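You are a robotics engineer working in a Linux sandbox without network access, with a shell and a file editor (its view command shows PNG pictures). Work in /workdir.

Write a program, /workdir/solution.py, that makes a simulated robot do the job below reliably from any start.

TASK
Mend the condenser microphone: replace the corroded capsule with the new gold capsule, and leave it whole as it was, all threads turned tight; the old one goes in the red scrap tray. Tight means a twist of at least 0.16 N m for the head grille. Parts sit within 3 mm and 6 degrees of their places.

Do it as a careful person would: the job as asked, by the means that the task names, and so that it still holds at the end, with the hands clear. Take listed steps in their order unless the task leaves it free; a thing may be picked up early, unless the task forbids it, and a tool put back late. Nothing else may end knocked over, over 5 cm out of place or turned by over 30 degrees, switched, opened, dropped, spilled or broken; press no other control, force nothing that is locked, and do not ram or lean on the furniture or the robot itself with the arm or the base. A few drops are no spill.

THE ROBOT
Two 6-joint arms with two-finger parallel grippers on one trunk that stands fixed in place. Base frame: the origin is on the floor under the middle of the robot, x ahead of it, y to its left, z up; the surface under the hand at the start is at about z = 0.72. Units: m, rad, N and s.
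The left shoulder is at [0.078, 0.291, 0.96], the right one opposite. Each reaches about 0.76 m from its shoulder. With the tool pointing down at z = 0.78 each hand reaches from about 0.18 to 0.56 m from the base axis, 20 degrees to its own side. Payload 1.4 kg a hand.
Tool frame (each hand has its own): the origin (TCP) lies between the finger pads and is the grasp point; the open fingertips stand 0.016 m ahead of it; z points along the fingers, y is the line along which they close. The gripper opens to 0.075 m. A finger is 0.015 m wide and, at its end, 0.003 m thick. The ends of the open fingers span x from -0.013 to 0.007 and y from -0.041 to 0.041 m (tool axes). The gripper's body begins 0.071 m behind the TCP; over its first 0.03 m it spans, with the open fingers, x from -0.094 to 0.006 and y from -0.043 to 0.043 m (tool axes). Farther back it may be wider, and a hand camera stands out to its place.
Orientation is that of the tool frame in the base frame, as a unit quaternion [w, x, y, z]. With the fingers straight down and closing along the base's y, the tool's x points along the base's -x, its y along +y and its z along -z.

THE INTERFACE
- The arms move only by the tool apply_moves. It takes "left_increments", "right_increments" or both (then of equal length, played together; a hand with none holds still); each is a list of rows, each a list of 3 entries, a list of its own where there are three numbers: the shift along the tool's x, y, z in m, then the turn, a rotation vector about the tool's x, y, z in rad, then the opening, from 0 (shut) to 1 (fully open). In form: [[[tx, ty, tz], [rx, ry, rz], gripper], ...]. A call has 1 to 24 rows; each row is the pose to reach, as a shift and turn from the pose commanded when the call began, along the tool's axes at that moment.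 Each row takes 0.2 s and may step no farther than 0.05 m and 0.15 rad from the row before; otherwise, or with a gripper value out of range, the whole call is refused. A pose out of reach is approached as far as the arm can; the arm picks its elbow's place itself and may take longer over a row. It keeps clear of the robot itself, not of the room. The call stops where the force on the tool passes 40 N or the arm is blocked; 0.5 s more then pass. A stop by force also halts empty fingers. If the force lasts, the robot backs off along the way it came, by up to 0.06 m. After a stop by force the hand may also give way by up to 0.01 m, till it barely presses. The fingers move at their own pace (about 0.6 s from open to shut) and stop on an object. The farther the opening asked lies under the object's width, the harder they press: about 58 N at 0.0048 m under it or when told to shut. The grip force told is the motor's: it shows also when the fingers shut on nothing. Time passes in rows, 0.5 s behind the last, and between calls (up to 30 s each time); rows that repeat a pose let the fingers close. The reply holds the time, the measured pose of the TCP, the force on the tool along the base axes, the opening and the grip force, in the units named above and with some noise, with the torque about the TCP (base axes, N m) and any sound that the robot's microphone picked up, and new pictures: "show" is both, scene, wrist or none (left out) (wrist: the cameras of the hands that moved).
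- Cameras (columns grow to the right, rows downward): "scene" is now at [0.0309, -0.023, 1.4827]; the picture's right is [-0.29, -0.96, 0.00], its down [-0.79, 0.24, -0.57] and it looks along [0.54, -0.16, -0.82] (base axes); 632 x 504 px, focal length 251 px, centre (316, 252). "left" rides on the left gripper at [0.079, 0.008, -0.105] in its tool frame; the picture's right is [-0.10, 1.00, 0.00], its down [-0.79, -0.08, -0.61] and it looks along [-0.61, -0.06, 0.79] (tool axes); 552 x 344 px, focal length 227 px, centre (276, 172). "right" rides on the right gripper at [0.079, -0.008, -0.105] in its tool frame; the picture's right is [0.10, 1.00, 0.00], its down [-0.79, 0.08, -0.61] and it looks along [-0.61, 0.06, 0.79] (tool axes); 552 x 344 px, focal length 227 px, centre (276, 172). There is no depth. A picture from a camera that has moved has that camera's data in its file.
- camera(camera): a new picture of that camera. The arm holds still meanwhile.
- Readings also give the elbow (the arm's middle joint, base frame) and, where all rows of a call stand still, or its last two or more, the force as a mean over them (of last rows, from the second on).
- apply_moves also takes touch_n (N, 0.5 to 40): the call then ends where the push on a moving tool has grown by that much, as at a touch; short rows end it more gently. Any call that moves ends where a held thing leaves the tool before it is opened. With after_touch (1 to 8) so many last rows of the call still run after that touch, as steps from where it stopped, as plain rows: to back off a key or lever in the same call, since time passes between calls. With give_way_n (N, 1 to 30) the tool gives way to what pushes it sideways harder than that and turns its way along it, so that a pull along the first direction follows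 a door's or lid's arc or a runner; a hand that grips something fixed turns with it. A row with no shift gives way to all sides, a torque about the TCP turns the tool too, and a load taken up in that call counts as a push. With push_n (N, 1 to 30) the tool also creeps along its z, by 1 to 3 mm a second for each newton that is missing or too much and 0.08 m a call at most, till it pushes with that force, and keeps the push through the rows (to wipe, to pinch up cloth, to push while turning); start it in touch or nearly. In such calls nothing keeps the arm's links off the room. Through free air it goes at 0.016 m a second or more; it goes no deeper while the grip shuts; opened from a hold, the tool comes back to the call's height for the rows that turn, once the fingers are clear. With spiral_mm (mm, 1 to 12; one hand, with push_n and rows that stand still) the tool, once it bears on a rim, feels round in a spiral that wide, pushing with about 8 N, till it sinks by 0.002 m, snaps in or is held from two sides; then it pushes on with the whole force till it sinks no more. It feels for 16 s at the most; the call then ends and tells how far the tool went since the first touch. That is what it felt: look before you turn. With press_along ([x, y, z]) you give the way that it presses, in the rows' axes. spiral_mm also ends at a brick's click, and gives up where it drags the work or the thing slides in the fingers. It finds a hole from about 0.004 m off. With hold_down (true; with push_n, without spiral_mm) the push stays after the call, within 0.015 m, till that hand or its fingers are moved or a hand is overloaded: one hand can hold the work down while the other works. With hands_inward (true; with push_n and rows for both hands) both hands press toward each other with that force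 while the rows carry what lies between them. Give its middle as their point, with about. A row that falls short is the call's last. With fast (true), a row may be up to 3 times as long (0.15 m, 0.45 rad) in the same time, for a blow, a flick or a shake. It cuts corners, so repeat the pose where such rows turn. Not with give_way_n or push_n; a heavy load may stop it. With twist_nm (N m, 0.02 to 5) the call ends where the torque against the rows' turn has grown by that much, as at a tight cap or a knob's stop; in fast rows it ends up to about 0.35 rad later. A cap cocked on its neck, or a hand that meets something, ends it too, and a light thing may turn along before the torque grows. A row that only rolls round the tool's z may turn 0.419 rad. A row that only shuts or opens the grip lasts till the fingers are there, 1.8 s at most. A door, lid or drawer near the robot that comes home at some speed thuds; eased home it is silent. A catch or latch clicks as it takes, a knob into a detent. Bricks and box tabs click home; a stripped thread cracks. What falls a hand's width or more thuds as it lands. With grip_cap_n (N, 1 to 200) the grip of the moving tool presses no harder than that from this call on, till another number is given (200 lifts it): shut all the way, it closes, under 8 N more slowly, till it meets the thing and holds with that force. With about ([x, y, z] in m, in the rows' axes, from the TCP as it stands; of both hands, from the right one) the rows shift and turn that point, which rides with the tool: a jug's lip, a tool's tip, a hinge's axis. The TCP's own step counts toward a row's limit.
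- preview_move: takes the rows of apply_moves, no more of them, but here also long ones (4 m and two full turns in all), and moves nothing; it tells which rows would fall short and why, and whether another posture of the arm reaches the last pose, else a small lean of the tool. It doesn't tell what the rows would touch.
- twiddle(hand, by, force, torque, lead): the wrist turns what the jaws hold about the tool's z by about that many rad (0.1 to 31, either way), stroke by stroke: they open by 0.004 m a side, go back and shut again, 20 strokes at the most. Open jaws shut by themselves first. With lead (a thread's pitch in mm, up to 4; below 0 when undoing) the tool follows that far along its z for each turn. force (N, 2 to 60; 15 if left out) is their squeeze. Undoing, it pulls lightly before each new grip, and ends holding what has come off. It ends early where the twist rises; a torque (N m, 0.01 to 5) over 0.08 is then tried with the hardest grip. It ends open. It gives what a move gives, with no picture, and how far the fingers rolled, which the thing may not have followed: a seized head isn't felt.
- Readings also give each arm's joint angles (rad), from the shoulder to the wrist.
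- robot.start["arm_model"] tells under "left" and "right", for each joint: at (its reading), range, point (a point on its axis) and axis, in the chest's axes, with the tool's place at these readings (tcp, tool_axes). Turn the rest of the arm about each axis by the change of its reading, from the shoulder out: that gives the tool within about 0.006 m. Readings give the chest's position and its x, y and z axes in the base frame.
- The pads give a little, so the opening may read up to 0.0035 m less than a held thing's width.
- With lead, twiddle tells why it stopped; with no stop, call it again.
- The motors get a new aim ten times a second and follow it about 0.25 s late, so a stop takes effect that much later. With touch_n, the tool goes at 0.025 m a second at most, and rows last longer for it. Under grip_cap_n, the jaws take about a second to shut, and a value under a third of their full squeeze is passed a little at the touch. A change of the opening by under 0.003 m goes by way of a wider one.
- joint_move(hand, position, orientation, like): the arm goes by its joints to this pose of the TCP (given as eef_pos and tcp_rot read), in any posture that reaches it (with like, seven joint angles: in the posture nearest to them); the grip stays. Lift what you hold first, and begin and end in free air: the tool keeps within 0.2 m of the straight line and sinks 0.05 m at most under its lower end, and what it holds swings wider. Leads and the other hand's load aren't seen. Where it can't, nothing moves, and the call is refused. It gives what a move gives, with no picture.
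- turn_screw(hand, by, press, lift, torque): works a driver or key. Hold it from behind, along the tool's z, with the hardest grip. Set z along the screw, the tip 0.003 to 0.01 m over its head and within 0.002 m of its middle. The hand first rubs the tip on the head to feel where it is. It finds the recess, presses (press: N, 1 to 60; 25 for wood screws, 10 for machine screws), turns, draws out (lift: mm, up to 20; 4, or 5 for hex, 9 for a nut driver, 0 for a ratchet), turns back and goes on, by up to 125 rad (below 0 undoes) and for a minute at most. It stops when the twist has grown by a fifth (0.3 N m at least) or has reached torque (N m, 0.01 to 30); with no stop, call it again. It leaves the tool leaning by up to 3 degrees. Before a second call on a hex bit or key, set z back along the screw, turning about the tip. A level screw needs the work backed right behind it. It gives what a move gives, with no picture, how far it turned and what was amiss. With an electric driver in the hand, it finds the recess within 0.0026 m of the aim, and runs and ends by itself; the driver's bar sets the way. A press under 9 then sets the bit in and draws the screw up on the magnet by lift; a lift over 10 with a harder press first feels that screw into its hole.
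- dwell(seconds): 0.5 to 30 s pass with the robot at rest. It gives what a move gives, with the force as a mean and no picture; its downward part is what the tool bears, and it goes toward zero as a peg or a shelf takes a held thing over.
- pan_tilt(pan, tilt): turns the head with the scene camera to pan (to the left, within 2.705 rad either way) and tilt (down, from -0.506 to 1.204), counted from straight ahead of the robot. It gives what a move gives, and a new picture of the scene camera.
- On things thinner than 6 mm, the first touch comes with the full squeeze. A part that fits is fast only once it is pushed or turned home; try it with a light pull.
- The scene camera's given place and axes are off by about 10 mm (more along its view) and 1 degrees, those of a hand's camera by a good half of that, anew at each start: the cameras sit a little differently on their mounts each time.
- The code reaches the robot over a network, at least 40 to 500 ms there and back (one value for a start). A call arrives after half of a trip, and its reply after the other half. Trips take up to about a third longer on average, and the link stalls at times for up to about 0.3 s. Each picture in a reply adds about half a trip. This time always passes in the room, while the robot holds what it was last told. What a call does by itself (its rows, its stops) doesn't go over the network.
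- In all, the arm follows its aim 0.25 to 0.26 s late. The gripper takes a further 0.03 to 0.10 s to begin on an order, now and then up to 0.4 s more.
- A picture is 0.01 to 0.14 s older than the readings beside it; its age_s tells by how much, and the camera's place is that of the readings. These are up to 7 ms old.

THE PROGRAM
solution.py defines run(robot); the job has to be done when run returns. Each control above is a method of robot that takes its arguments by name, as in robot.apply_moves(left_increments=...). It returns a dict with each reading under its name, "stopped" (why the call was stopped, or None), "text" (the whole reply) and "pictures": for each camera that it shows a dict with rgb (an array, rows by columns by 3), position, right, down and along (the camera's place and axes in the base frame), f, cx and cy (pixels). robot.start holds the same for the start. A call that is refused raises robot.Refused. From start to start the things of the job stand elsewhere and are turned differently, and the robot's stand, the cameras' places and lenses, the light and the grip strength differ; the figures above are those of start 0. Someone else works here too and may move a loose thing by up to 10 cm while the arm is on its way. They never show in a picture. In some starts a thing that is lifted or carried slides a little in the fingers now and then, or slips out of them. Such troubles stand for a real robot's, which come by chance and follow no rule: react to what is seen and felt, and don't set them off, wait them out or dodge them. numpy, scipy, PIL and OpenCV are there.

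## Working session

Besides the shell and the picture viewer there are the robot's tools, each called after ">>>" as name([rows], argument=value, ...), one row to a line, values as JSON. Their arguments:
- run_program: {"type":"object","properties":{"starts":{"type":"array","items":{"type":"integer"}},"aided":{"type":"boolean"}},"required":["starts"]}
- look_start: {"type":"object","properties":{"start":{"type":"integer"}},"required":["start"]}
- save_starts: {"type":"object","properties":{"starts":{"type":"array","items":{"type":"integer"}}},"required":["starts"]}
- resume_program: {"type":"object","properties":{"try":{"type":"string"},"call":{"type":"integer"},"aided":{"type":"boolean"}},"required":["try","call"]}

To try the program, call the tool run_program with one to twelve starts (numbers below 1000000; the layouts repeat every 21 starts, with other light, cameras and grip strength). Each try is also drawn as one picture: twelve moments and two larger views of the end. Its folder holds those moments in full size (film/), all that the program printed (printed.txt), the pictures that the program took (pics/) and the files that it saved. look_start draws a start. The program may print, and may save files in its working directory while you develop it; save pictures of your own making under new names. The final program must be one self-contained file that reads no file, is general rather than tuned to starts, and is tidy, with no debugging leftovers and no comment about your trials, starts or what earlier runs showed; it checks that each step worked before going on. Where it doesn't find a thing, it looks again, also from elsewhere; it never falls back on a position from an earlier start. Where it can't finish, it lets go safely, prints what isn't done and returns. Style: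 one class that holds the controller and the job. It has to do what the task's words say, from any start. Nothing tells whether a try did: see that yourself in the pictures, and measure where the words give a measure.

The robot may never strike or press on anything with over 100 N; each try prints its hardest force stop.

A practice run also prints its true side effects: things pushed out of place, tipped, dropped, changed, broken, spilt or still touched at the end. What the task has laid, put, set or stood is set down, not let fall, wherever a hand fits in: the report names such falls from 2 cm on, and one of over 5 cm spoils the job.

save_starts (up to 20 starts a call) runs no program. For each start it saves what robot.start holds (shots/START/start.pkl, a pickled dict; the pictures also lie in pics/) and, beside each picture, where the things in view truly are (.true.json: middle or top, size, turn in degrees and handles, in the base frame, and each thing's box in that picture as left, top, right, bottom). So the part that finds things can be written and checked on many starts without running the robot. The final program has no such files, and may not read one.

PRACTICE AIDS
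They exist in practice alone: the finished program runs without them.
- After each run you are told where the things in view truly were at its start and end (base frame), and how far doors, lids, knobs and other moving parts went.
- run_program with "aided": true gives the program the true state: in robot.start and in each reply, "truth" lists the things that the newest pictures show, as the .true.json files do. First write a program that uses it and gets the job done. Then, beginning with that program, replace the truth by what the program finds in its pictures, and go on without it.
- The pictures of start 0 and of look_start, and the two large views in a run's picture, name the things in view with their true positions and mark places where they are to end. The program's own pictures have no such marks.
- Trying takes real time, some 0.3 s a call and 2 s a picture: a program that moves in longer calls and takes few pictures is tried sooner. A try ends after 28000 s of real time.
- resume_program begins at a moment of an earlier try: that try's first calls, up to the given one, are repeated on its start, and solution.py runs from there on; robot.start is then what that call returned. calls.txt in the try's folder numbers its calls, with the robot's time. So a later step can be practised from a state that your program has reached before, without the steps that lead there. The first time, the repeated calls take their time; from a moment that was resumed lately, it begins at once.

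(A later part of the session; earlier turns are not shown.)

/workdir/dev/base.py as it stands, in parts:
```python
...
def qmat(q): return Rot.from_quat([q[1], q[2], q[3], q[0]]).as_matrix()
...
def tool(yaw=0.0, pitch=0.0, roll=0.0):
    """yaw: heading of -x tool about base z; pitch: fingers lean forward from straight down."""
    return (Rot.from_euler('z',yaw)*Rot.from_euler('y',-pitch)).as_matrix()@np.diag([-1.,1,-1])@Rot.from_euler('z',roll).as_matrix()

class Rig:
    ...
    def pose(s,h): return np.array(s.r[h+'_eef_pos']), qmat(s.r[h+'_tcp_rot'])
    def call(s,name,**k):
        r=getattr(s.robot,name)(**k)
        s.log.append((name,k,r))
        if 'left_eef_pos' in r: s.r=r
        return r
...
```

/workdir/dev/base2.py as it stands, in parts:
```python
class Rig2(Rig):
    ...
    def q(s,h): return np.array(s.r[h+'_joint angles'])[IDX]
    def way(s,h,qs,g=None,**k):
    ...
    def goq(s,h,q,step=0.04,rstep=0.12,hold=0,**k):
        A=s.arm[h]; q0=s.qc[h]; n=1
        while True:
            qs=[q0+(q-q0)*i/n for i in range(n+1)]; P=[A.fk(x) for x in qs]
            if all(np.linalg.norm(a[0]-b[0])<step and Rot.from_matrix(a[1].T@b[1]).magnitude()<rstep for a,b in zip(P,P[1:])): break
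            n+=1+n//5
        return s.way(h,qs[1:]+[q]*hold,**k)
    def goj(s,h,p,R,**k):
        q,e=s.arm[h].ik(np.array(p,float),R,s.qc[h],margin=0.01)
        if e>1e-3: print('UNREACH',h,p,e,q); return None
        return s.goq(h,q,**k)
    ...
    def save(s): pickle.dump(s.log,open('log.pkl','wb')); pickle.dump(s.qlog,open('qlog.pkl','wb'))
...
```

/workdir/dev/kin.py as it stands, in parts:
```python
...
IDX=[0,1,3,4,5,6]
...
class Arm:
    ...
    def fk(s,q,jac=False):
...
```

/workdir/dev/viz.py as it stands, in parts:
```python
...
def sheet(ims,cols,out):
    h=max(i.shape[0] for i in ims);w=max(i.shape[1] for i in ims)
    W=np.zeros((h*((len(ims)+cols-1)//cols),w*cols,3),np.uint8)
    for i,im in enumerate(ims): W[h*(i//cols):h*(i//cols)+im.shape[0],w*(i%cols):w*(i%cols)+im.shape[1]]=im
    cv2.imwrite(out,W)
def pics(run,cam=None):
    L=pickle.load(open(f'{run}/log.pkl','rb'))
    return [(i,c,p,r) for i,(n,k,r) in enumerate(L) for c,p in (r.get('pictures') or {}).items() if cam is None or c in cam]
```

```bash
cd /workdir; cat > dev/errfit.py <<'EOF'
import sys; sys.path.insert(0,'dev')
from viz import *; from kin import *; from base import qmat
from scipy.optimize import least_squares
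np.set_printoptions(precision=3,suppress=True,linewidth=200)
def grav(A,q):
    p,R,J,P=A.fk(q,True); ax=J[3:].T
    body=p+R@np.array([-0.044,0,-0.10])
    pts=[((P[1]+P[2])/2,1.3,2),((P[2]+P[3])/2,1.0,3),(P[3],0.45,4),(P[5],0.4,5),(body,0.7,6)]
    return np.array([sum(np.cross(c-P[j],[0,0,-9.81*m])@ax[j] for c,m,l in pts if j<l) for j in range(6)])
for run in sys.argv[1:]:
    B=pickle.load(open(f'{run}/ba.pkl','rb')); L=pickle.load(open(f'{run}/log.pkl','rb')); QL={i:(a,b) for i,h,a,b in pickle.load(open(f'{run}/qlog.pkl','rb'))}
    A=Arm(L[0][2],'left'); ok=B['cnt']>=30; idx=np.array(B['idx'])[ok]; C=B['C'][ok];R=B['R'][ok]
    Q=np.array([QL[i][1] for i in idx]); DQ=np.array([QL[i][0]-QL[i][1] for i in idx]); G=np.array([grav(A,q) for q in Q])
    mt=np.array([0.079,0.0077,-0.105]); mR=np.array([[-0.0976,0.9952,0],[-0.787,-0.0772,-0.612],[-0.609,-0.0596,0.791]]).T; U,_,V=np.linalg.svd(mR);mR=U@V
    S=np.sign(DQ)
    def model(x,use):
        out=[]
        Rg=Rot.from_rotvec(x[3:6]).as_matrix()
        for n in range(len(Q)):
            d=x[13:19].copy()
            if 'g' in use: d+=x[19:25]*G[n]
            if 'b' in use: d+=x[25:31]*S[n]
            if 's' in use: d+=x[31:37]*np.tanh(G[n]/0.05)
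            if 'q' in use: d+=x[37:43]*(Q[n]-Q.mean(0))
            if 'h' in use: d+=x[43:49]*np.sin(Q[n])+x[49:55]*np.cos(Q[n])
            p,Rt=A.fk(Q[n]+d); c=p+Rt@(mt+x[7:10]); Rc=Rt@Rot.from_rotvec(x[10:13]).as_matrix()@mR
            out.append(np.r_[(c-(Rg@(C[n]-C.mean(0))*(1+x[6])+C.mean(0)+x[:3]))*1000,Rot.from_matrix(Rc@(Rg@R[n]).T).as_rotvec()*57.3*4])
        return np.array(out)
    for use in ('','g','b','s','q','gb','gs','gbs','gbsq','gbsh'):
        f=least_squares(lambda x:np.r_[model(x,use).ravel(),x[:7]/0.1,x[7:10]/0.005,x[10:13]/0.01,x[13:]/0.05],np.zeros(55),loss='soft_l1')
        r=model(f.x,use); x=f.x
        print(run[-7:],use.ljust(5),'rms mm',r[:,:3].std(0),'deg',r[:,3:].std(0)/4)
        if use in('','gbs'):
            print('     scale',x[6],'mount',x[7:10]*1000,x[10:13]*57.3,'\n     off',x[13:19]*57.3,'\n     grav',x[19:25]*57.3,'\n     back',x[25:31]*57.3,'\n     sgn',x[31:37]*57.3)
    print('G range',G.min(0),G.max(0))
EOF
python3 dev/errfit.py runs/007_start2 runs/007_start8 runs/007_start11
```

```text
_start2       rms mm [0.539 0.636 0.628] deg [0.127 0.152 0.248]
     scale 0.011831660041965007 mount [ 5.96   1.827 -9.499] [ 0.334  0.546 -0.009] 
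     off [-0.173  0.351  0.668 -0.46  -0.317 -0.863] 
     grav [0. 0. 0. 0. 0. 0.] 
     back [0. 0. 0. 0. 0. 0.] 
     sgn [0. 0. 0. 0. 0. 0.]
_start2 g     rms mm [0.51  0.619 0.587] deg [0.138 0.112 0.212]
_start2 b     rms mm [0.456 0.471 0.49 ] deg [0.073 0.093 0.108]
_start2 s     rms mm [0.534 0.634 0.622] deg [0.139 0.155 0.217]
_start2 q     rms mm [0.498 0.612 0.609] deg [0.133 0.135 0.157]
_start2 gb    rms mm [0.391 0.44  0.443] deg [0.057 0.066 0.101]
_start2 gs    rms mm [0.517 0.612 0.586] deg [0.137 0.113 0.206]
_start2 gbs   rms mm [0.389 0.435 0.442] deg [0.055 0.065 0.1  ]
     scale 0.01007448013368147 mount [ 6.017  1.777 -7.709] [ 0.33   0.251 -0.008] 
     off [-0.131  0.031  0.249 -0.843 -0.194 -0.866] 
     grav [ 0.     0.052  0.029  0.376  0.566 -0.   ] 
     back [-0.112 -0.105 -0.053 -0.091 -0.18  -0.135] 
     sgn [ 0.     0.031  0.249  0.458  0.078 -0.001]
_start2 gbsq  rms mm [0.39  0.429 0.441] deg [0.053 0.064 0.095]
_start2 gbsh  rms mm [0.38  0.423 0.444] deg [0.053 0.061 0.095]
G range [ 0.     1.761  3.935  0.049 -0.382 -0.   ] [ 0.    10.196  5.915  0.845  0.261 -0.   ]
_start8       rms mm [0.757 0.997 0.736] deg [0.099 0.124 0.222]
     scale 0.010219747264957158 mount [0.02  4.869 3.153] [ 0.275  0.179 -0.191] 
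     off [ 0.499  0.661 -0.012 -1.859  2.546  2.984] 
     grav [0. 0. 0. 0. 0. 0.] 
     back [0. 0. 0. 0. 0. 0.] 
     sgn [0. 0. 0. 0. 0. 0.]
_start8 g     rms mm [0.727 1.027 0.614] deg [0.097 0.093 0.198]
_start8 b     rms mm [0.618 0.791 0.609] deg [0.069 0.103 0.096]
_start8 s     rms mm [0.772 0.988 0.729] deg [0.108 0.115 0.187]
_start8 q     rms mm [0.731 0.932 0.675] deg [0.086 0.088 0.164]
_start8 gb    rms mm [0.598 0.819 0.559] deg [0.062 0.073 0.088]
_start8 gs    rms mm [0.733 1.01  0.617] deg [0.092 0.097 0.188]
_start8 gbs   rms mm [0.601 0.803 0.559] deg [0.057 0.074 0.083]
     scale 0.007846207313343729 mount [-0.241  4.703  4.981] [ 0.237 -0.098 -0.19 ] 
     off [ 0.672  0.208  0.316 -1.99   2.531  3.041] 
     grav [-0.     0.021 -0.118  0.527  0.317  0.001] 
     back [-0.17  -0.065 -0.084 -0.046 -0.107 -0.079] 
     sgn [0.    0.208 0.316 0.162 0.124 0.03 ]
_start8 gbsq  rms mm [0.572 0.777 0.559] deg [0.053 0.072 0.084]
_start8 gbsh  rms mm [0.542 0.728 0.538] deg [0.052 0.065 0.092]
G range [ 0.     1.835  4.252  0.037 -0.386 -0.   ] [ 0.    10.169  5.922  0.852  0.261 -0.   ]
start11       rms mm [0.73  0.749 0.902] deg [0.114 0.13  0.179]
     scale -0.0002492325443542558 mount [-0.636 -0.451  3.615] [-0.37   0.119 -0.053] 
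     off [ 0.096  0.385 -0.329  0.031 -0.767  1.933] 
     grav [0. 0. 0. 0. 0. 0.] 
     back [0. 0. 0. 0. 0. 0.] 
     sgn [0. 0. 0. 0. 0. 0.]
start11 g     rms mm [0.699 0.696 0.839] deg [0.119 0.091 0.158]
start11 b     rms mm [0.719 0.63  0.831] deg [0.074 0.114 0.118]
start11 s     rms mm [0.746 0.739 0.881] deg [0.122 0.134 0.155]
start11 q     rms mm [0.666 0.716 0.858] deg [0.122 0.111 0.142]
start11 gb    rms mm [0.665 0.583 0.766] deg [0.054 0.075 0.114]
start11 gs    rms mm [0.713 0.687 0.831] deg [0.119 0.091 0.152]
start11 gbs   rms mm [0.675 0.574 0.76 ] deg [0.054 0.073 0.111]
     scale -0.003151656720504929 mount [-0.516 -0.555  5.85 ] [-0.366 -0.119 -0.049] 
     off [ 0.186 -0.059 -0.267 -0.156 -0.667  1.918] 
     grav [ 0.     0.066  0.051  0.401  0.321 -0.004] 
     back [-0.104 -0.101 -0.066 -0.044 -0.134 -0.044] 
     sgn [-0.    -0.059 -0.267  0.24   0.083 -0.073]
start11 gbsq  rms mm [0.674 0.576 0.744] deg [0.053 0.071 0.106]
start11 gbsh  rms mm [0.675 0.568 0.746] deg [0.052 0.069 0.105]
G range [ 0.     1.833  4.239  0.034 -0.384  0.   ] [ 0.    10.074  5.927  0.858  0.255  0.   ]
```

```bash
cd /workdir; cat > dev/e5.py <<'EOF'
import io,contextlib
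def run(robot):
    s=Rig2(robot)
    try:
      with contextlib.redirect_stdout(io.StringIO()):
        s.goj('right',[0.25,-0.35,0.98],tool(0,0.2))
        s.goj('left',[0.50,0.2,0.96],tool(-0.2,0.5))
        q0=s.qc['left'].copy(); amp=np.array([0.015,0.04,-0.04,0.05,0.03,0.03])
        for k in list(range(0,9))+list(range(7,-9,-1))+list(range(-7,5))+[4]*6:
            s.goq('left',q0+amp*k/8)
        s.call('dwell',seconds=5); s.qlog.append((len(s.log)-1,'left',s.qc['left'],s.q('left')))
        s.call('dwell',seconds=20); s.qlog.append((len(s.log)-1,'left',s.qc['left'],s.q('left')))
        for k in (2,-2,1.5,-1.5,2,-2):
            s.goq('left',q0+amp*k)
            s.goq('left',q0+amp*k)
        for rep in range(4):
            s.goq('left',q0+amp*(2 if rep%2 else -2))
            n=(8,8,16,16)[rep]
            s.way('left',[q0+amp*0.8*(1-(i//(n//8))/8)*(-1)**(i//(n//8)) for i in range(n)]+[q0])
    finally:
        s.save()
EOF
cat dev/kin.py dev/base.py dev/base2.py dev/e5.py > solution.py
```

```text
(no output)
```

>>> run_program(starts=[2,11])

```text
start 2: the program crashed; ended at 87 s after 61 calls; force stops 0; side effects: none; picture: runs/008_start2/film.png
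truly, at the start (base frame, m): microphone body middle [0.483, 0.123, 0.777], turned -139.0 degrees; gold capsule middle [0.451, 0.235, 0.744], turned 83.0 degrees; head grille middle [0.483, 0.123, 0.852], turned -139.0 degrees; red scrap tray top [0.396, -0.231, 0.724], turned -123.0 degrees; capsule holder middle [0.443, 0.294, 0.729], turned -106.0 degrees; red scrap tray middle [0.396, -0.231, 0.732], turned -123.0 degrees; yellow jack plug middle [0.558, 0.339, 0.727], turned 180.0 degrees; yellow jack plug middle [0.593, 0.339, 0.727], turned 180.0 degrees; green jack plug middle [0.625, 0.339, 0.727], turned 180.0 degrees; yellow session lead middle [0.575, 0.475, 0.723]; green jack plug middle [0.66, 0.339, 0.727], turned 180.0 degrees
truly, at the end (base frame, m): microphone body middle [0.483, 0.123, 0.777], turned -139.0 degrees; gold capsule middle [0.451, 0.235, 0.744], turned 83.0 degrees; head grille middle [0.483, 0.123, 0.852], turned -139.0 degrees; red scrap tray top [0.396, -0.231, 0.724], turned -123.0 degrees; capsule holder middle [0.443, 0.294, 0.729], turned -106.0 degrees; yellow jack plug middle [0.558, 0.339, 0.727], turned 180.0 degrees; yellow jack plug middle [0.593, 0.339, 0.727], turned 180.0 degrees; green jack plug middle [0.625, 0.339, 0.727], turned 180.0 degrees; red scrap tray middle [0.396, -0.231, 0.732], turned -123.0 degrees; green jack plug middle [0.66, 0.339, 0.727], turned 180.0 degrees; red jack plug middle [0.692, 0.339, 0.727], turned 180.0 degrees; red jack plug middle [0.727, 0.339, 0.727], turned 180.0 degrees; yellow session lead middle [0.575, 0.475, 0.723]; white jack plug middle [0.759, 0.339, 0.727], turned 180.0 degrees; microphone leaflet middle [0.767, -0.032, 0.853], turned -92.0 degrees; green session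 lead middle [0.642, 0.474, 0.723]
Traceback (most recent call last):
  File "solution.py", line 171, in run
    s.way('left',[q0+amp*0.8*(1-(i//(n//8))/8)*(-1)**(i//(n//8)) for i in range(n)]+[q0])
    ~~~~~^^^^^^^^^^^^^^^^^^^^^^^^^^^^^^^^^^^^^^^^^^^^^^^^^^^^^^^^^^^^^^^^^^^^^^^^^^^^^^^^
  File "solution.py", line 107, in way
    r=s.call('apply_moves',**{h+'_increments':rows},**kk)
  File "solution.py", line 50, in call
    r=getattr(s.robot,name)(**k)
Refused: row 1 steps farther than a row can; nothing moved

start 11: the program crashed; ended at 78 s after 61 calls; force stops 0; side effects: none; picture: runs/008_start11/film.png
truly, at the start (base frame, m): microphone body middle [0.519, 0.148, 0.777], turned -58.0 degrees; gold capsule middle [0.546, 0.269, 0.744], turned 46.0 degrees; head grille middle [0.519, 0.148, 0.852], turned -58.0 degrees; red scrap tray top [0.523, -0.172, 0.724], turned -71.0 degrees; capsule holder middle [0.471, 0.342, 0.729], turned -98.0 degrees; red scrap tray middle [0.523, -0.172, 0.732], turned -71.0 degrees
truly, at the end (base frame, m): microphone body middle [0.519, 0.148, 0.777], turned -58.0 degrees; gold capsule middle [0.546, 0.269, 0.744], turned 46.0 degrees; head grille middle [0.519, 0.148, 0.852], turned -58.0 degrees; red scrap tray top [0.523, -0.172, 0.724], turned -71.0 degrees; capsule holder middle [0.471, 0.342, 0.729], turned -98.0 degrees; yellow jack plug middle [0.608, 0.389, 0.727], turned 180.0 degrees; yellow jack plug middle [0.643, 0.389, 0.727], turned 180.0 degrees; microphone leaflet middle [0.772, 0.046, 0.853], turned -95.0 degrees; green jack plug middle [0.675, 0.389, 0.727], turned 180.0 degrees; green jack plug middle [0.71, 0.389, 0.727], turned 180.0 degrees; red jack plug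 middle [0.742, 0.389, 0.727], turned 180.0 degrees; red scrap tray middle [0.523, -0.172, 0.732], turned -71.0 degrees; red jack plug middle [0.777, 0.389, 0.727], turned 180.0 degrees; yellow session lead middle [0.625, 0.525, 0.723]; white jack plug middle [0.809, 0.389, 0.727], turned 180.0 degrees; green session lead middle [0.692, 0.524, 0.723]
Traceback (most recent call last):
  File "solution.py", line 171, in run
    s.way('left',[q0+amp*0.8*(1-(i//(n//8))/8)*(-1)**(i//(n//8)) for i in range(n)]+[q0])
    ~~~~~^^^^^^^^^^^^^^^^^^^^^^^^^^^^^^^^^^^^^^^^^^^^^^^^^^^^^^^^^^^^^^^^^^^^^^^^^^^^^^^^
  File "solution.py", line 107, in way
    r=s.call('apply_moves',**{h+'_increments':rows},**kk)
  File "solution.py", line 50, in call
    r=getattr(s.robot,name)(**k)
Refused: row 1 steps farther than a row can; nothing moved
```

```bash
cd /workdir; python3 - <<'EOF'
import pickle,numpy as np
np.set_printoptions(linewidth=200)
A=[pickle.load(open(f'runs/008_start{s}/qlog.pkl','rb')) for s in (2,11)]
L=pickle.load(open(f'runs/008_start2/log.pkl','rb'))
q0=A[0][1][2]
for a,b in zip(A[0][1:],A[1][1:]):
    f=lambda v:' '.join(f'{x*1000:4.0f}' for x in v)
    print(f"{L[a[0]][2]['time']:5.1f}",f(a[2]-q0),'|',f(a[3]-q0),'|',f(b[3]-q0))
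EOF
```

```text
  4.6    0    0    0    0    0    0 |   -4  -22   26   45   -3   26 |   -6  -20   36   31   -2   17
  5.6    0    0    0    0    0    0 |   -4  -22   22   27   -3   19 |   -6  -20   29   10   -2   14
  6.6    2    5   -5    6    4    4 |   -4  -22   22   27   -3   19 |   -6  -20   29    6   -2   14
  7.7    4   10  -10   12    8    8 |   -4  -17   17   27   -3   19 |   -4  -17   29    8   -0   15
  8.8    6   15  -15   19   11   11 |   -3   -6    7   27   -2   19 |   -4   -5   14    8   -0   15
  9.8    8   20  -20   25   15   15 |    1   -6    7   27   -2   19 |   -1   -1    5    8   -0   15
 10.7    9   25  -25   31   19   19 |    3   -1   -0   27   -2   19 |    1    2   -0   13    2   15
 11.7   11   30  -30   37   22   22 |    3    4   -6   27   -0   21 |    1    4   -0   15    2   15
 12.8   13   35  -35   44   26   26 |    8    8   -9   27   10   21 |    4   13  -13   29    7   15
 13.8   15   40  -40   50   30   30 |    8   13  -14   27   10   21 |    4   18  -13   29    7   15
 14.8   13   35  -35   44   26   26 |    8   15  -21   29   10   21 |    4   18  -13   33    7   15
 15.7   11   30  -30   37   22   22 |    8   15  -21   29   10   21 |    4   16  -13   33    7   15
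 16.7    9   25  -25   31   19   19 |    8   15  -21   27    9   19 |    4   16  -13   33    7   15
 17.6    8   20  -20   25   15   15 |    8   15  -21   27    9   19 |    4   16  -13   33    7   15
 18.6    6   15  -15   19   11   11 |    8   15  -21   27    9   19 |    4   16  -13   33    5   15
 19.5    4   10  -10   12    8    8 |    4   13  -21   27    7   19 |    3   16  -13   33    5   15
 20.5    2    5   -5    6    4    4 |    4   13  -20   27    7   19 |    3   16  -13   31    5   14
 21.4    0    0    0    0    0    0 |    3   13  -16   27    7   15 |    1   15  -11   17    4   14
 22.4   -2   -5    5   -6   -4   -4 |    3   13  -14   26    5   12 |   -1   15   -9   13    4   14
 23.4   -4  -10   10  -12   -8   -8 |    3   13   -4   17    5    8 |   -1   15   -7   10    2    7
 24.3   -6  -15   15  -19  -11  -11 |    1   11   -0   12    5    5 |   -1   15   -7   10    2    0
 25.3   -8  -20   20  -25  -15  -15 |    1   11    8    3    5    3 |   -1   11    5   -1    2   -2
 26.2   -9  -25   25  -31  -19  -19 |   -1   11    8    1    5    1 |   -1    8    7   -6   -0   -7
 27.2  -11  -30   30  -37  -22  -22 |   -3    1   15   -9   -0    1 |   -6   -5   26  -22   -7  -13
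 28.1  -13  -35   35  -44  -26  -26 |   -6   -1   17  -13   -5   -9 |   -6   -5   26  -23   -7  -13
 29.1  -15  -40   40  -50  -30  -30 |  -10   -5   19  -15  -14  -11 |   -6   -6   26  -29   -9  -18
 30.1  -13  -35   35  -44  -26  -26 |  -10   -5   22  -22  -14  -11 |   -6   -8   26  -32   -9  -18
 31.0  -11  -30   30  -37  -22  -22 |   -8   -5   22  -22  -12  -11 |   -6   -8   26  -30   -9  -18
 32.0   -9  -25   25  -31  -19  -19 |   -8   -5   22  -22  -12  -11 |   -4   -8   26  -30   -7  -18
 32.9   -8  -20   20  -25  -15  -15 |   -8   -5   22  -22  -14  -11 |   -6   -8   26  -30   -7  -18
 33.9   -6  -15   15  -19  -11  -11 |   -6   -5   22  -22  -10  -11 |   -6   -6   24  -30   -7  -18
 34.9   -4  -10   10  -12   -8   -8 |   -4   -5   22  -22  -10  -11 |   -4   -6   24  -30   -7  -16
 35.8   -2   -5    5   -6   -4   -4 |   -4   -5   22  -22  -10   -9 |   -3   -6   24  -25   -5  -16
 36.8    0    0    0    0    0    0 |   -4   -5   22  -22  -10   -9 |   -1   -6   24  -22   -5   -9
 37.8    2    5   -5    6    4    4 |   -4   -5   15  -18   -9   -9 |   -1   -6   24  -22   -3   -7
 38.7    4   10  -10   12    8    8 |   -3   -5   15  -13   -9   -6 |   -1   -6   17   -6   -3   -7
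 39.7    6   15  -15   19   11   11 |    1   -3    5   -4   -5   -4 |    1   -5   17   -6   -3    1
 40.6    8   20  -20   25   15   15 |    1   -3    5   -2   -3   -4 |   -1   -5    8    1   -3    1
 41.6    8   20  -20   25   15   15 |    1   -3    5   -2   -3   -2 |   -1   -5    8    3   -3    1
 42.6    8   20  -20   25   15   15 |    1   -3    5   -2   -3   -2 |    1   -5    8    3   -3    1
 43.5    8   20  -20   25   15   15 |    1   -3    5   -2   -3   -2 |    1   -5    8    3   -3    1
 44.5    8   20  -20   25   15   15 |    1   -3    5   -2   -3   -2 |    1   -5    7    3   -3    1
 45.4    8   20  -20   25   15   15 |    1   -3    3   -2   -3   -2 |    1   -5    7    3   -3    1
 46.4    8   20  -20   25   15   15 |    1   -3    3   -2   -3   -2 |    1   -3    7    3   -3    1
 52.1    8   20  -20   25   15   15 |    3   -1    1   -2   -3   -2 |    1   -3    3    3   -3    3
 72.9    8   20  -20   25   15   15 |    4    1   -2   -1   -2    0 |    3    1   -2    5   -3    3
 73.9   30   80  -80  100   60   60 |   24   55  -55   64   33   36 |   24   65  -60   74   33   43
 74.8   30   80  -80  100   60   60 |   24   57  -55   74   42   43 |   24   65  -60   85   40   50
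 76.0  -30  -80   80 -100  -60  -60 |  -27  -50   52  -46  -30  -32 |  -29  -53   47  -55  -31  -39
 77.0  -30  -80   80 -100  -60  -60 |  -27  -52   54  -62  -40  -42 |  -29  -55   57  -76  -40  -49
 78.1   22   60  -60   75   45   45 |   18   36  -30   34   16   21 |   11   44  -42   48   14   22
 79.1   22   60  -60   75   45   45 |   18   37  -37   52   24   29 |   13   44  -46   67   23   31
 80.2  -22  -60   60  -75  -45  -45 |  -20  -31   41  -32  -21  -23 |  -17  -31   36  -36  -16  -25
 81.2  -22  -60   60  -75  -45  -45 |  -20  -32   41  -44  -28  -30 |  -17  -34   41  -55  -26  -35
 82.3   30   80  -80  100   60   60 |   24   55  -51   57   30   33 |   25   65  -56   67   30   36
 83.3   30   80  -80  100   60   60 |   25   55  -51   71   42   42 |   25   65  -60   83   38   47
 84.5  -30  -80   80 -100  -60  -60 |  -25  -55   57  -51  -28  -30 |  -22  -57   55  -60  -23  -39
 85.4  -30  -80   80 -100  -60  -60 |  -25  -57   61  -69  -38  -42 |  -22  -59   61  -79  -38  -47
 86.4  -30  -80   80 -100  -60  -60 |  -25  -57   61  -69  -38  -42 |  -22  -59   61  -79  -38  -47
```

```bash
cd /workdir; cat >> dev/base2.py <<'EOF'
    def qfine(s,h,r=None):
        r=r or s.r; A=s.arm[h]; q0=np.array(r[h+'_joint angles'])[IDX]; p,R,J,_=A.fk(q0,True)
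        e=np.r_[r[h+'_eef_pos']-p,Rot.from_matrix(qmat(r[h+'_tcp_rot'])@R.T).as_rotvec()]; W=np.r_[[1/0.00012]*3,[1/0.0008]*3]
        return q0+np.linalg.lstsq(np.vstack([J*W[:,None],np.eye(6)/0.0006]),np.r_[e*W,np.zeros(6)],rcond=None)[0]
EOF
cat > dev/e5.py <<'EOF'
import io,contextlib
def run(robot):
    s=Rig2(robot); out=[]
    rng=np.random.default_rng(0)
    try:
      with contextlib.redirect_stdout(io.StringIO()):
        s.goj('right',[0.25,-0.35,0.98],tool(0,0.2))
        s.goj('left',[0.50,0.2,0.96],tool(-0.2,0.5))
        q0=s.qc['left'].copy(); b=np.array([0.008,0.026,-0.024,0.027,0.019,0.017])
        for name,hi,lo,n,per in (('A',1.6,0.6,20,1),('B',2.2,0.8,20,1),('C',1.5,0.7,20,2),('D',2.2,1.0,10,1),('E',1.5,1.5,20,1)):
            for rep in range(6):
                qt=q0+rng.normal(size=6)*0.008
                e0=s.qfine('left')-qt; p0=s.pose('left')[0]-s.arm['left'].fk(qt)[0]
                s.way('left',[qt+b*a*(-1)**(i//per) for i,a in enumerate(np.linspace(hi,lo,n))]+[qt]*2,fast=True)
                out.append((name,e0,s.qfine('left')-qt,p0,s.pose('left')[0]-s.arm['left'].fk(qt)[0]))
    finally:
        pickle.dump(out,open('out.pkl','wb')); s.save()
EOF
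cat dev/kin.py dev/base.py dev/base2.py dev/e5.py > solution.py
```

```text
(no output)
```

>>> run_program(starts=[2,11], aided=true)

```text
start 2: the program ran to its end; ended at 148 s after 32 calls; force stops 0; side effects: none; picture: runs/009_start2/film.png
truly, at the start (base frame, m): microphone body middle [0.483, 0.123, 0.777], turned -139.0 degrees; gold capsule middle [0.451, 0.235, 0.744], turned 83.0 degrees; head grille middle [0.483, 0.123, 0.852], turned -139.0 degrees; red scrap tray top [0.396, -0.231, 0.724], turned -123.0 degrees; capsule holder middle [0.443, 0.294, 0.729], turned -106.0 degrees; red scrap tray middle [0.396, -0.231, 0.732], turned -123.0 degrees; yellow jack plug middle [0.558, 0.339, 0.727], turned 180.0 degrees; yellow jack plug middle [0.593, 0.339, 0.727], turned 180.0 degrees; green jack plug middle [0.625, 0.339, 0.727], turned 180.0 degrees; yellow session lead middle [0.575, 0.475, 0.723]; green jack plug middle [0.66, 0.339, 0.727], turned 180.0 degrees
truly, at the end (base frame, m): microphone body middle [0.483, 0.123, 0.777], turned -139.0 degrees; gold capsule middle [0.451, 0.235, 0.744], turned 83.0 degrees; head grille middle [0.483, 0.123, 0.852], turned -139.0 degrees; red scrap tray top [0.396, -0.231, 0.724], turned -123.0 degrees; capsule holder middle [0.443, 0.294, 0.729], turned -106.0 degrees; yellow jack plug middle [0.558, 0.339, 0.727], turned 180.0 degrees; yellow jack plug middle [0.593, 0.339, 0.727], turned 180.0 degrees; green jack plug middle [0.625, 0.339, 0.727], turned 180.0 degrees; red scrap tray middle [0.396, -0.231, 0.732], turned -123.0 degrees; green jack plug middle [0.66, 0.339, 0.727], turned 180.0 degrees; red jack plug middle [0.692, 0.339, 0.727], turned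 180.0 degrees; red jack plug middle [0.727, 0.339, 0.727], turned 180.0 degrees; yellow session lead middle [0.575, 0.475, 0.723]; white jack plug middle [0.759, 0.339, 0.727], turned 180.0 degrees; microphone leaflet middle [0.767, -0.032, 0.853], turned -92.0 degrees; green session lead middle [0.642, 0.474, 0.723]

start 11: the program ran to its end; ended at 143 s after 32 calls; force stops 0; side effects: none; picture: runs/009_start11/film.png
truly, at the start (base frame, m): microphone body middle [0.519, 0.148, 0.777], turned -58.0 degrees; gold capsule middle [0.546, 0.269, 0.744], turned 46.0 degrees; head grille middle [0.519, 0.148, 0.852], turned -58.0 degrees; red scrap tray top [0.523, -0.172, 0.724], turned -71.0 degrees; capsule holder middle [0.471, 0.342, 0.729], turned -98.0 degrees; red scrap tray middle [0.523, -0.172, 0.732], turned -71.0 degrees
truly, at the end (base frame, m): microphone body middle [0.519, 0.148, 0.777], turned -58.0 degrees; gold capsule middle [0.546, 0.269, 0.744], turned 46.0 degrees; head grille middle [0.519, 0.148, 0.852], turned -58.0 degrees; red scrap tray top [0.523, -0.172, 0.724], turned -71.0 degrees; capsule holder middle [0.471, 0.342, 0.729], turned -98.0 degrees; yellow jack plug middle [0.608, 0.389, 0.727], turned 180.0 degrees; yellow jack plug middle [0.643, 0.389, 0.727], turned 180.0 degrees; microphone leaflet middle [0.772, 0.046, 0.853], turned -95.0 degrees; green jack plug middle [0.675, 0.389, 0.727], turned 180.0 degrees; green jack plug middle [0.71, 0.389, 0.727], turned 180.0 degrees; red jack plug middle [0.742, 0.389, 0.727], turned 180.0 degrees; red scrap tray middle [0.523, -0.172, 0.732], turned -71.0 degrees; red jack plug middle [0.777, 0.389, 0.727], turned 180.0 degrees; yellow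 session lead middle [0.625, 0.525, 0.723]; white jack plug middle [0.809, 0.389, 0.727], turned 180.0 degrees
```

```bash
cd /workdir; python3 - <<'EOF'
import pickle,numpy as np
A=[pickle.load(open(f'runs/009_start{s}/out.pkl','rb')) for s in (2,11)]
f=lambda v:' '.join(f'{x*1000:5.1f}' for x in v)
for a,b in zip(*A): print(a[0],f(a[1]),'|',f(a[2]),'|',f(a[4]),'||',f(b[2]),'|',f(b[4]))
EOF
```

```text
A  -6.7 -19.6  17.0  35.4   1.1  21.5 |  -1.3  -1.0  -0.2  12.5  -1.4   7.1 |  -2.9   0.7  -0.4 ||  -1.6  -2.3  10.4   4.2   1.6   2.7 |  -3.4   1.6  -2.7
A -10.8  -9.6  10.5  23.5  -0.7   9.6 |  -3.2  -7.4   8.5  11.3   1.4   6.4 |  -4.3   2.5  -0.5 ||  -0.9  -2.4   7.9   0.3   2.7   2.9 |  -1.7   1.3  -1.6
A  25.8   1.9  12.9   7.0   0.7   9.2 |   2.3   1.4   3.5   7.4   0.4   7.7 |  -2.8  -0.7  -2.2 ||   0.7   5.9  11.4  -4.8   1.2   0.2 |  -1.6   0.3  -5.9
A -19.6  -8.7  -5.5  -9.4   1.4   2.3 |  -4.1  -7.6   3.8  -8.2  -0.3   2.9 |   1.3   1.4   2.6 ||  -2.8  -0.9   5.3  -1.3   3.2   0.4 |  -0.5   2.0  -1.1
A  -8.0   0.0   8.7  10.1  -1.9   4.0 |  -2.2   0.5   5.7   6.0  -0.1   3.6 |  -2.5   1.4  -2.6 ||  -2.8   5.3   5.6   4.4   0.3  -0.7 |  -2.0   1.9  -4.5
A  13.1   2.9   1.0  -5.7  -5.4   2.6 |   3.4   2.3   3.9  -3.4  -4.0   2.6 |  -0.6  -2.2  -2.0 ||   4.1   7.2   2.2  -3.3  -3.7   0.7 |  -0.4  -2.5  -3.5
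B   0.6   1.6  -3.6 -11.1   7.8  -6.6 |   1.5   3.4   1.6  -2.2   4.7  -1.2 |   0.2   0.1  -1.9 ||   1.5   3.0   5.8  -0.1   2.4  -1.6 |  -1.4   0.1  -3.1
B -14.5  -3.9   5.8  12.3 -17.1  -4.7 |  -2.2   1.6   7.9   1.6  -4.8  -0.5 |  -2.3   0.7  -3.4 ||  -0.1   4.6   2.9   1.3  -6.3   0.3 |  -1.3  -0.8  -3.0
B  -5.8  -2.6   7.1   8.8   6.9   9.9 |  -2.8   3.4   3.2   5.2   4.8   5.1 |  -1.5   2.2  -2.9 ||   0.3   6.6   1.3   1.0   4.6   3.4 |  -0.4   0.6  -3.3
B  21.9  10.8   2.6 -10.0  14.2  15.6 |   1.0   9.8   4.3   0.6   9.2   6.0 |  -1.0   1.0  -5.6 ||   2.1   7.6   3.2   1.9   7.3   0.9 |  -1.1   0.6  -4.4
B  -5.8  22.3  -6.2  10.1  -2.9   2.7 |  -0.7   9.5   6.8   3.0   0.7   2.8 |  -2.3   0.9  -6.5 ||  -2.2  11.1   5.1  -2.1  -1.0  -1.8 |  -0.6   1.1  -6.3
B -16.9 -10.4  15.6  16.7   3.0  -4.8 |  -2.3  -0.0   8.3   4.3   2.7  -0.1 |  -2.6   2.2  -3.0 ||   0.9  -2.0   5.2   1.5   2.9   2.7 |  -1.7   0.4  -0.9
C   2.3  15.5  -1.2  -2.8   8.4  -2.2 |   1.2   2.0   4.1   1.1   2.3   1.2 |  -1.2   0.2  -2.3 ||   0.7   6.7   7.0  -1.1  -0.4   0.0 |  -1.5  -0.0  -5.0
C   8.8 -19.0  17.2  -4.4   0.1  17.4 |   0.7   4.1   6.4   0.8   1.4   3.4 |  -1.9   0.2  -4.0 ||   1.1   6.7   8.1   0.8  -1.8   0.4 |  -2.4  -0.3  -5.5
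C  11.3  15.1   3.3 -14.6   4.4 -18.9 |   0.8   4.6   3.8  -0.1   0.7   1.0 |  -1.0  -0.1  -3.2 ||  -0.1   2.1   8.5  -3.4  -1.0   0.7 |  -1.3   0.2  -3.4
C  -7.1  -3.0  11.9  16.2  -7.3   6.3 |   1.8   5.1   6.2  -0.1   1.0   0.4 |  -1.7  -0.3  -4.2 ||   0.3   4.6   8.1  -2.1   0.1  -0.3 |  -1.6   0.2  -4.3
C  -1.8  22.4  13.5   5.2  -1.0   0.7 |   0.8   1.5   4.6   0.4   1.8   2.0 |  -1.2   0.2  -2.2 ||   0.7  -0.0   7.0  -2.2  -0.6   1.1 |  -1.3  -0.3  -2.2
C   3.4   5.4 -13.1  -0.6  11.5   4.9 |   1.4   3.3   9.5  -1.2   0.2   0.2 |  -2.1  -0.2  -4.5 ||   3.2   7.0  -2.1   0.8   2.2   1.9 |  -0.0  -1.2  -2.4
D  18.1  -8.4  21.2 -12.3  -4.9   3.6 |   2.9  -0.6   7.6  -2.2  -2.2   1.9 |  -1.6  -1.4  -2.1 ||   5.2   2.6   5.1  -0.5  -1.4   1.8 |  -1.6  -2.4  -2.7
D -20.7   8.5  -8.5  -7.1  -9.5  -5.8 |  -0.5   7.5   6.8  -0.9  -0.4   0.9 |  -1.4   0.4  -5.3 ||  -2.2   7.6   7.2  -1.1  -0.5  -1.1 |  -1.3   1.3  -5.5
D  -1.2  -5.4  17.6  16.3   7.4  16.3 |  -0.6   1.0   3.3   8.6   5.0   6.4 |  -2.4   1.5  -2.2 ||  -3.5  -1.7  10.8   2.0   5.1  -0.1 |  -2.5   3.2  -2.9
D  17.1   5.7   8.4   5.4  12.3  -1.9 |   2.1   5.4   7.3   0.3   5.9   1.1 |  -1.8   0.4  -4.7 ||   3.5   9.7  -0.7   6.2   8.0  -0.6 |  -1.3   0.1  -4.5
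D -12.2  -3.1   2.8 -16.3 -13.6  -5.9 |  -1.5  -1.1   3.0  -3.6  -3.0  -3.8 |   0.2   0.3  -0.3 ||  -2.0   0.5  15.7  -7.1  -4.5  -1.1 |  -2.3   0.8  -4.8
D  20.3  -0.4   0.1   1.4   5.2   2.4 |   2.3   7.0   1.2   4.3   3.5   4.1 |  -1.4  -0.3  -3.6 ||   4.4   6.4   5.8  -4.3   1.8   4.1 |  -0.9  -1.7  -4.3
E -19.2  19.7  19.2   8.6  12.9  -1.4 |  -2.2  15.6   3.6   6.9   7.9  -1.1 |  -1.8   2.9  -8.4 ||  -3.4  11.7   9.1  -3.2   3.1  -3.3 |  -0.9   2.5  -7.7
E   2.7  12.0  -4.8  10.1   1.6  19.4 |   0.5  11.4   4.5   3.4   1.6   3.2 |  -2.0   0.3  -6.6 ||   0.3   8.1   1.1  -0.1  -0.3  -2.3 |  -0.4  -0.0  -3.9
E  -4.2  12.9   7.1  18.5  -2.6  -6.3 |  -1.6  12.2   0.3  10.3  -0.6  -4.5 |  -2.1   1.4  -6.3 ||  -1.7   7.7  12.7  -9.3  -4.6  -2.9 |  -1.1   0.4  -6.8
E   5.0  13.3 -23.7  -8.5   2.8   5.1 |   1.5  10.7   5.5  -4.4   3.1   2.8 |  -0.4  -0.2  -6.1 ||   1.6   2.8  18.5 -10.8  -2.4   1.1 |  -2.4  -0.7  -6.4
E -15.9   1.5  11.5  -5.2  -3.5 -12.0 |  -3.6   0.5   9.4  -4.7  -3.2  -6.8 |  -0.8   1.7  -2.8 ||  -1.3  -5.6  15.8  -4.6  -5.6  -1.8 |  -3.0   0.4  -2.4
E   4.6   9.1  29.7 -12.6  19.6  -1.9 |  -0.7   9.4   8.1  -5.1   1.4  -1.5 |  -0.6   0.8  -6.4 ||   1.4   3.4   3.0   3.4   3.0  -1.7 |  -1.5   0.3  -2.8
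```

```bash
cd /workdir; cat > tmp/f2.py <<'EOF'
import sys; sys.path.insert(0,'dev')
from viz import *
ims=[]
for i,c,p,r in pics('runs/007_start8',('left',)):
    if i in (12,14,16):
        im=(np.clip(p['rgb']/255.,0,1)**0.55*255).astype(np.uint8)[::-1,::-1,::-1]
        print(i,r['left_width'])
        ims.append(cv2.resize(np.ascontiguousarray(im[0:215,70:470]),None,fx=3.5,fy=3.5,interpolation=cv2.INTER_CUBIC))
sheet(ims,1,'tmp/a.png')
EOF
python3 tmp/f2.py
```

```text
12 0.075
14 0.0381
16 0.0
```

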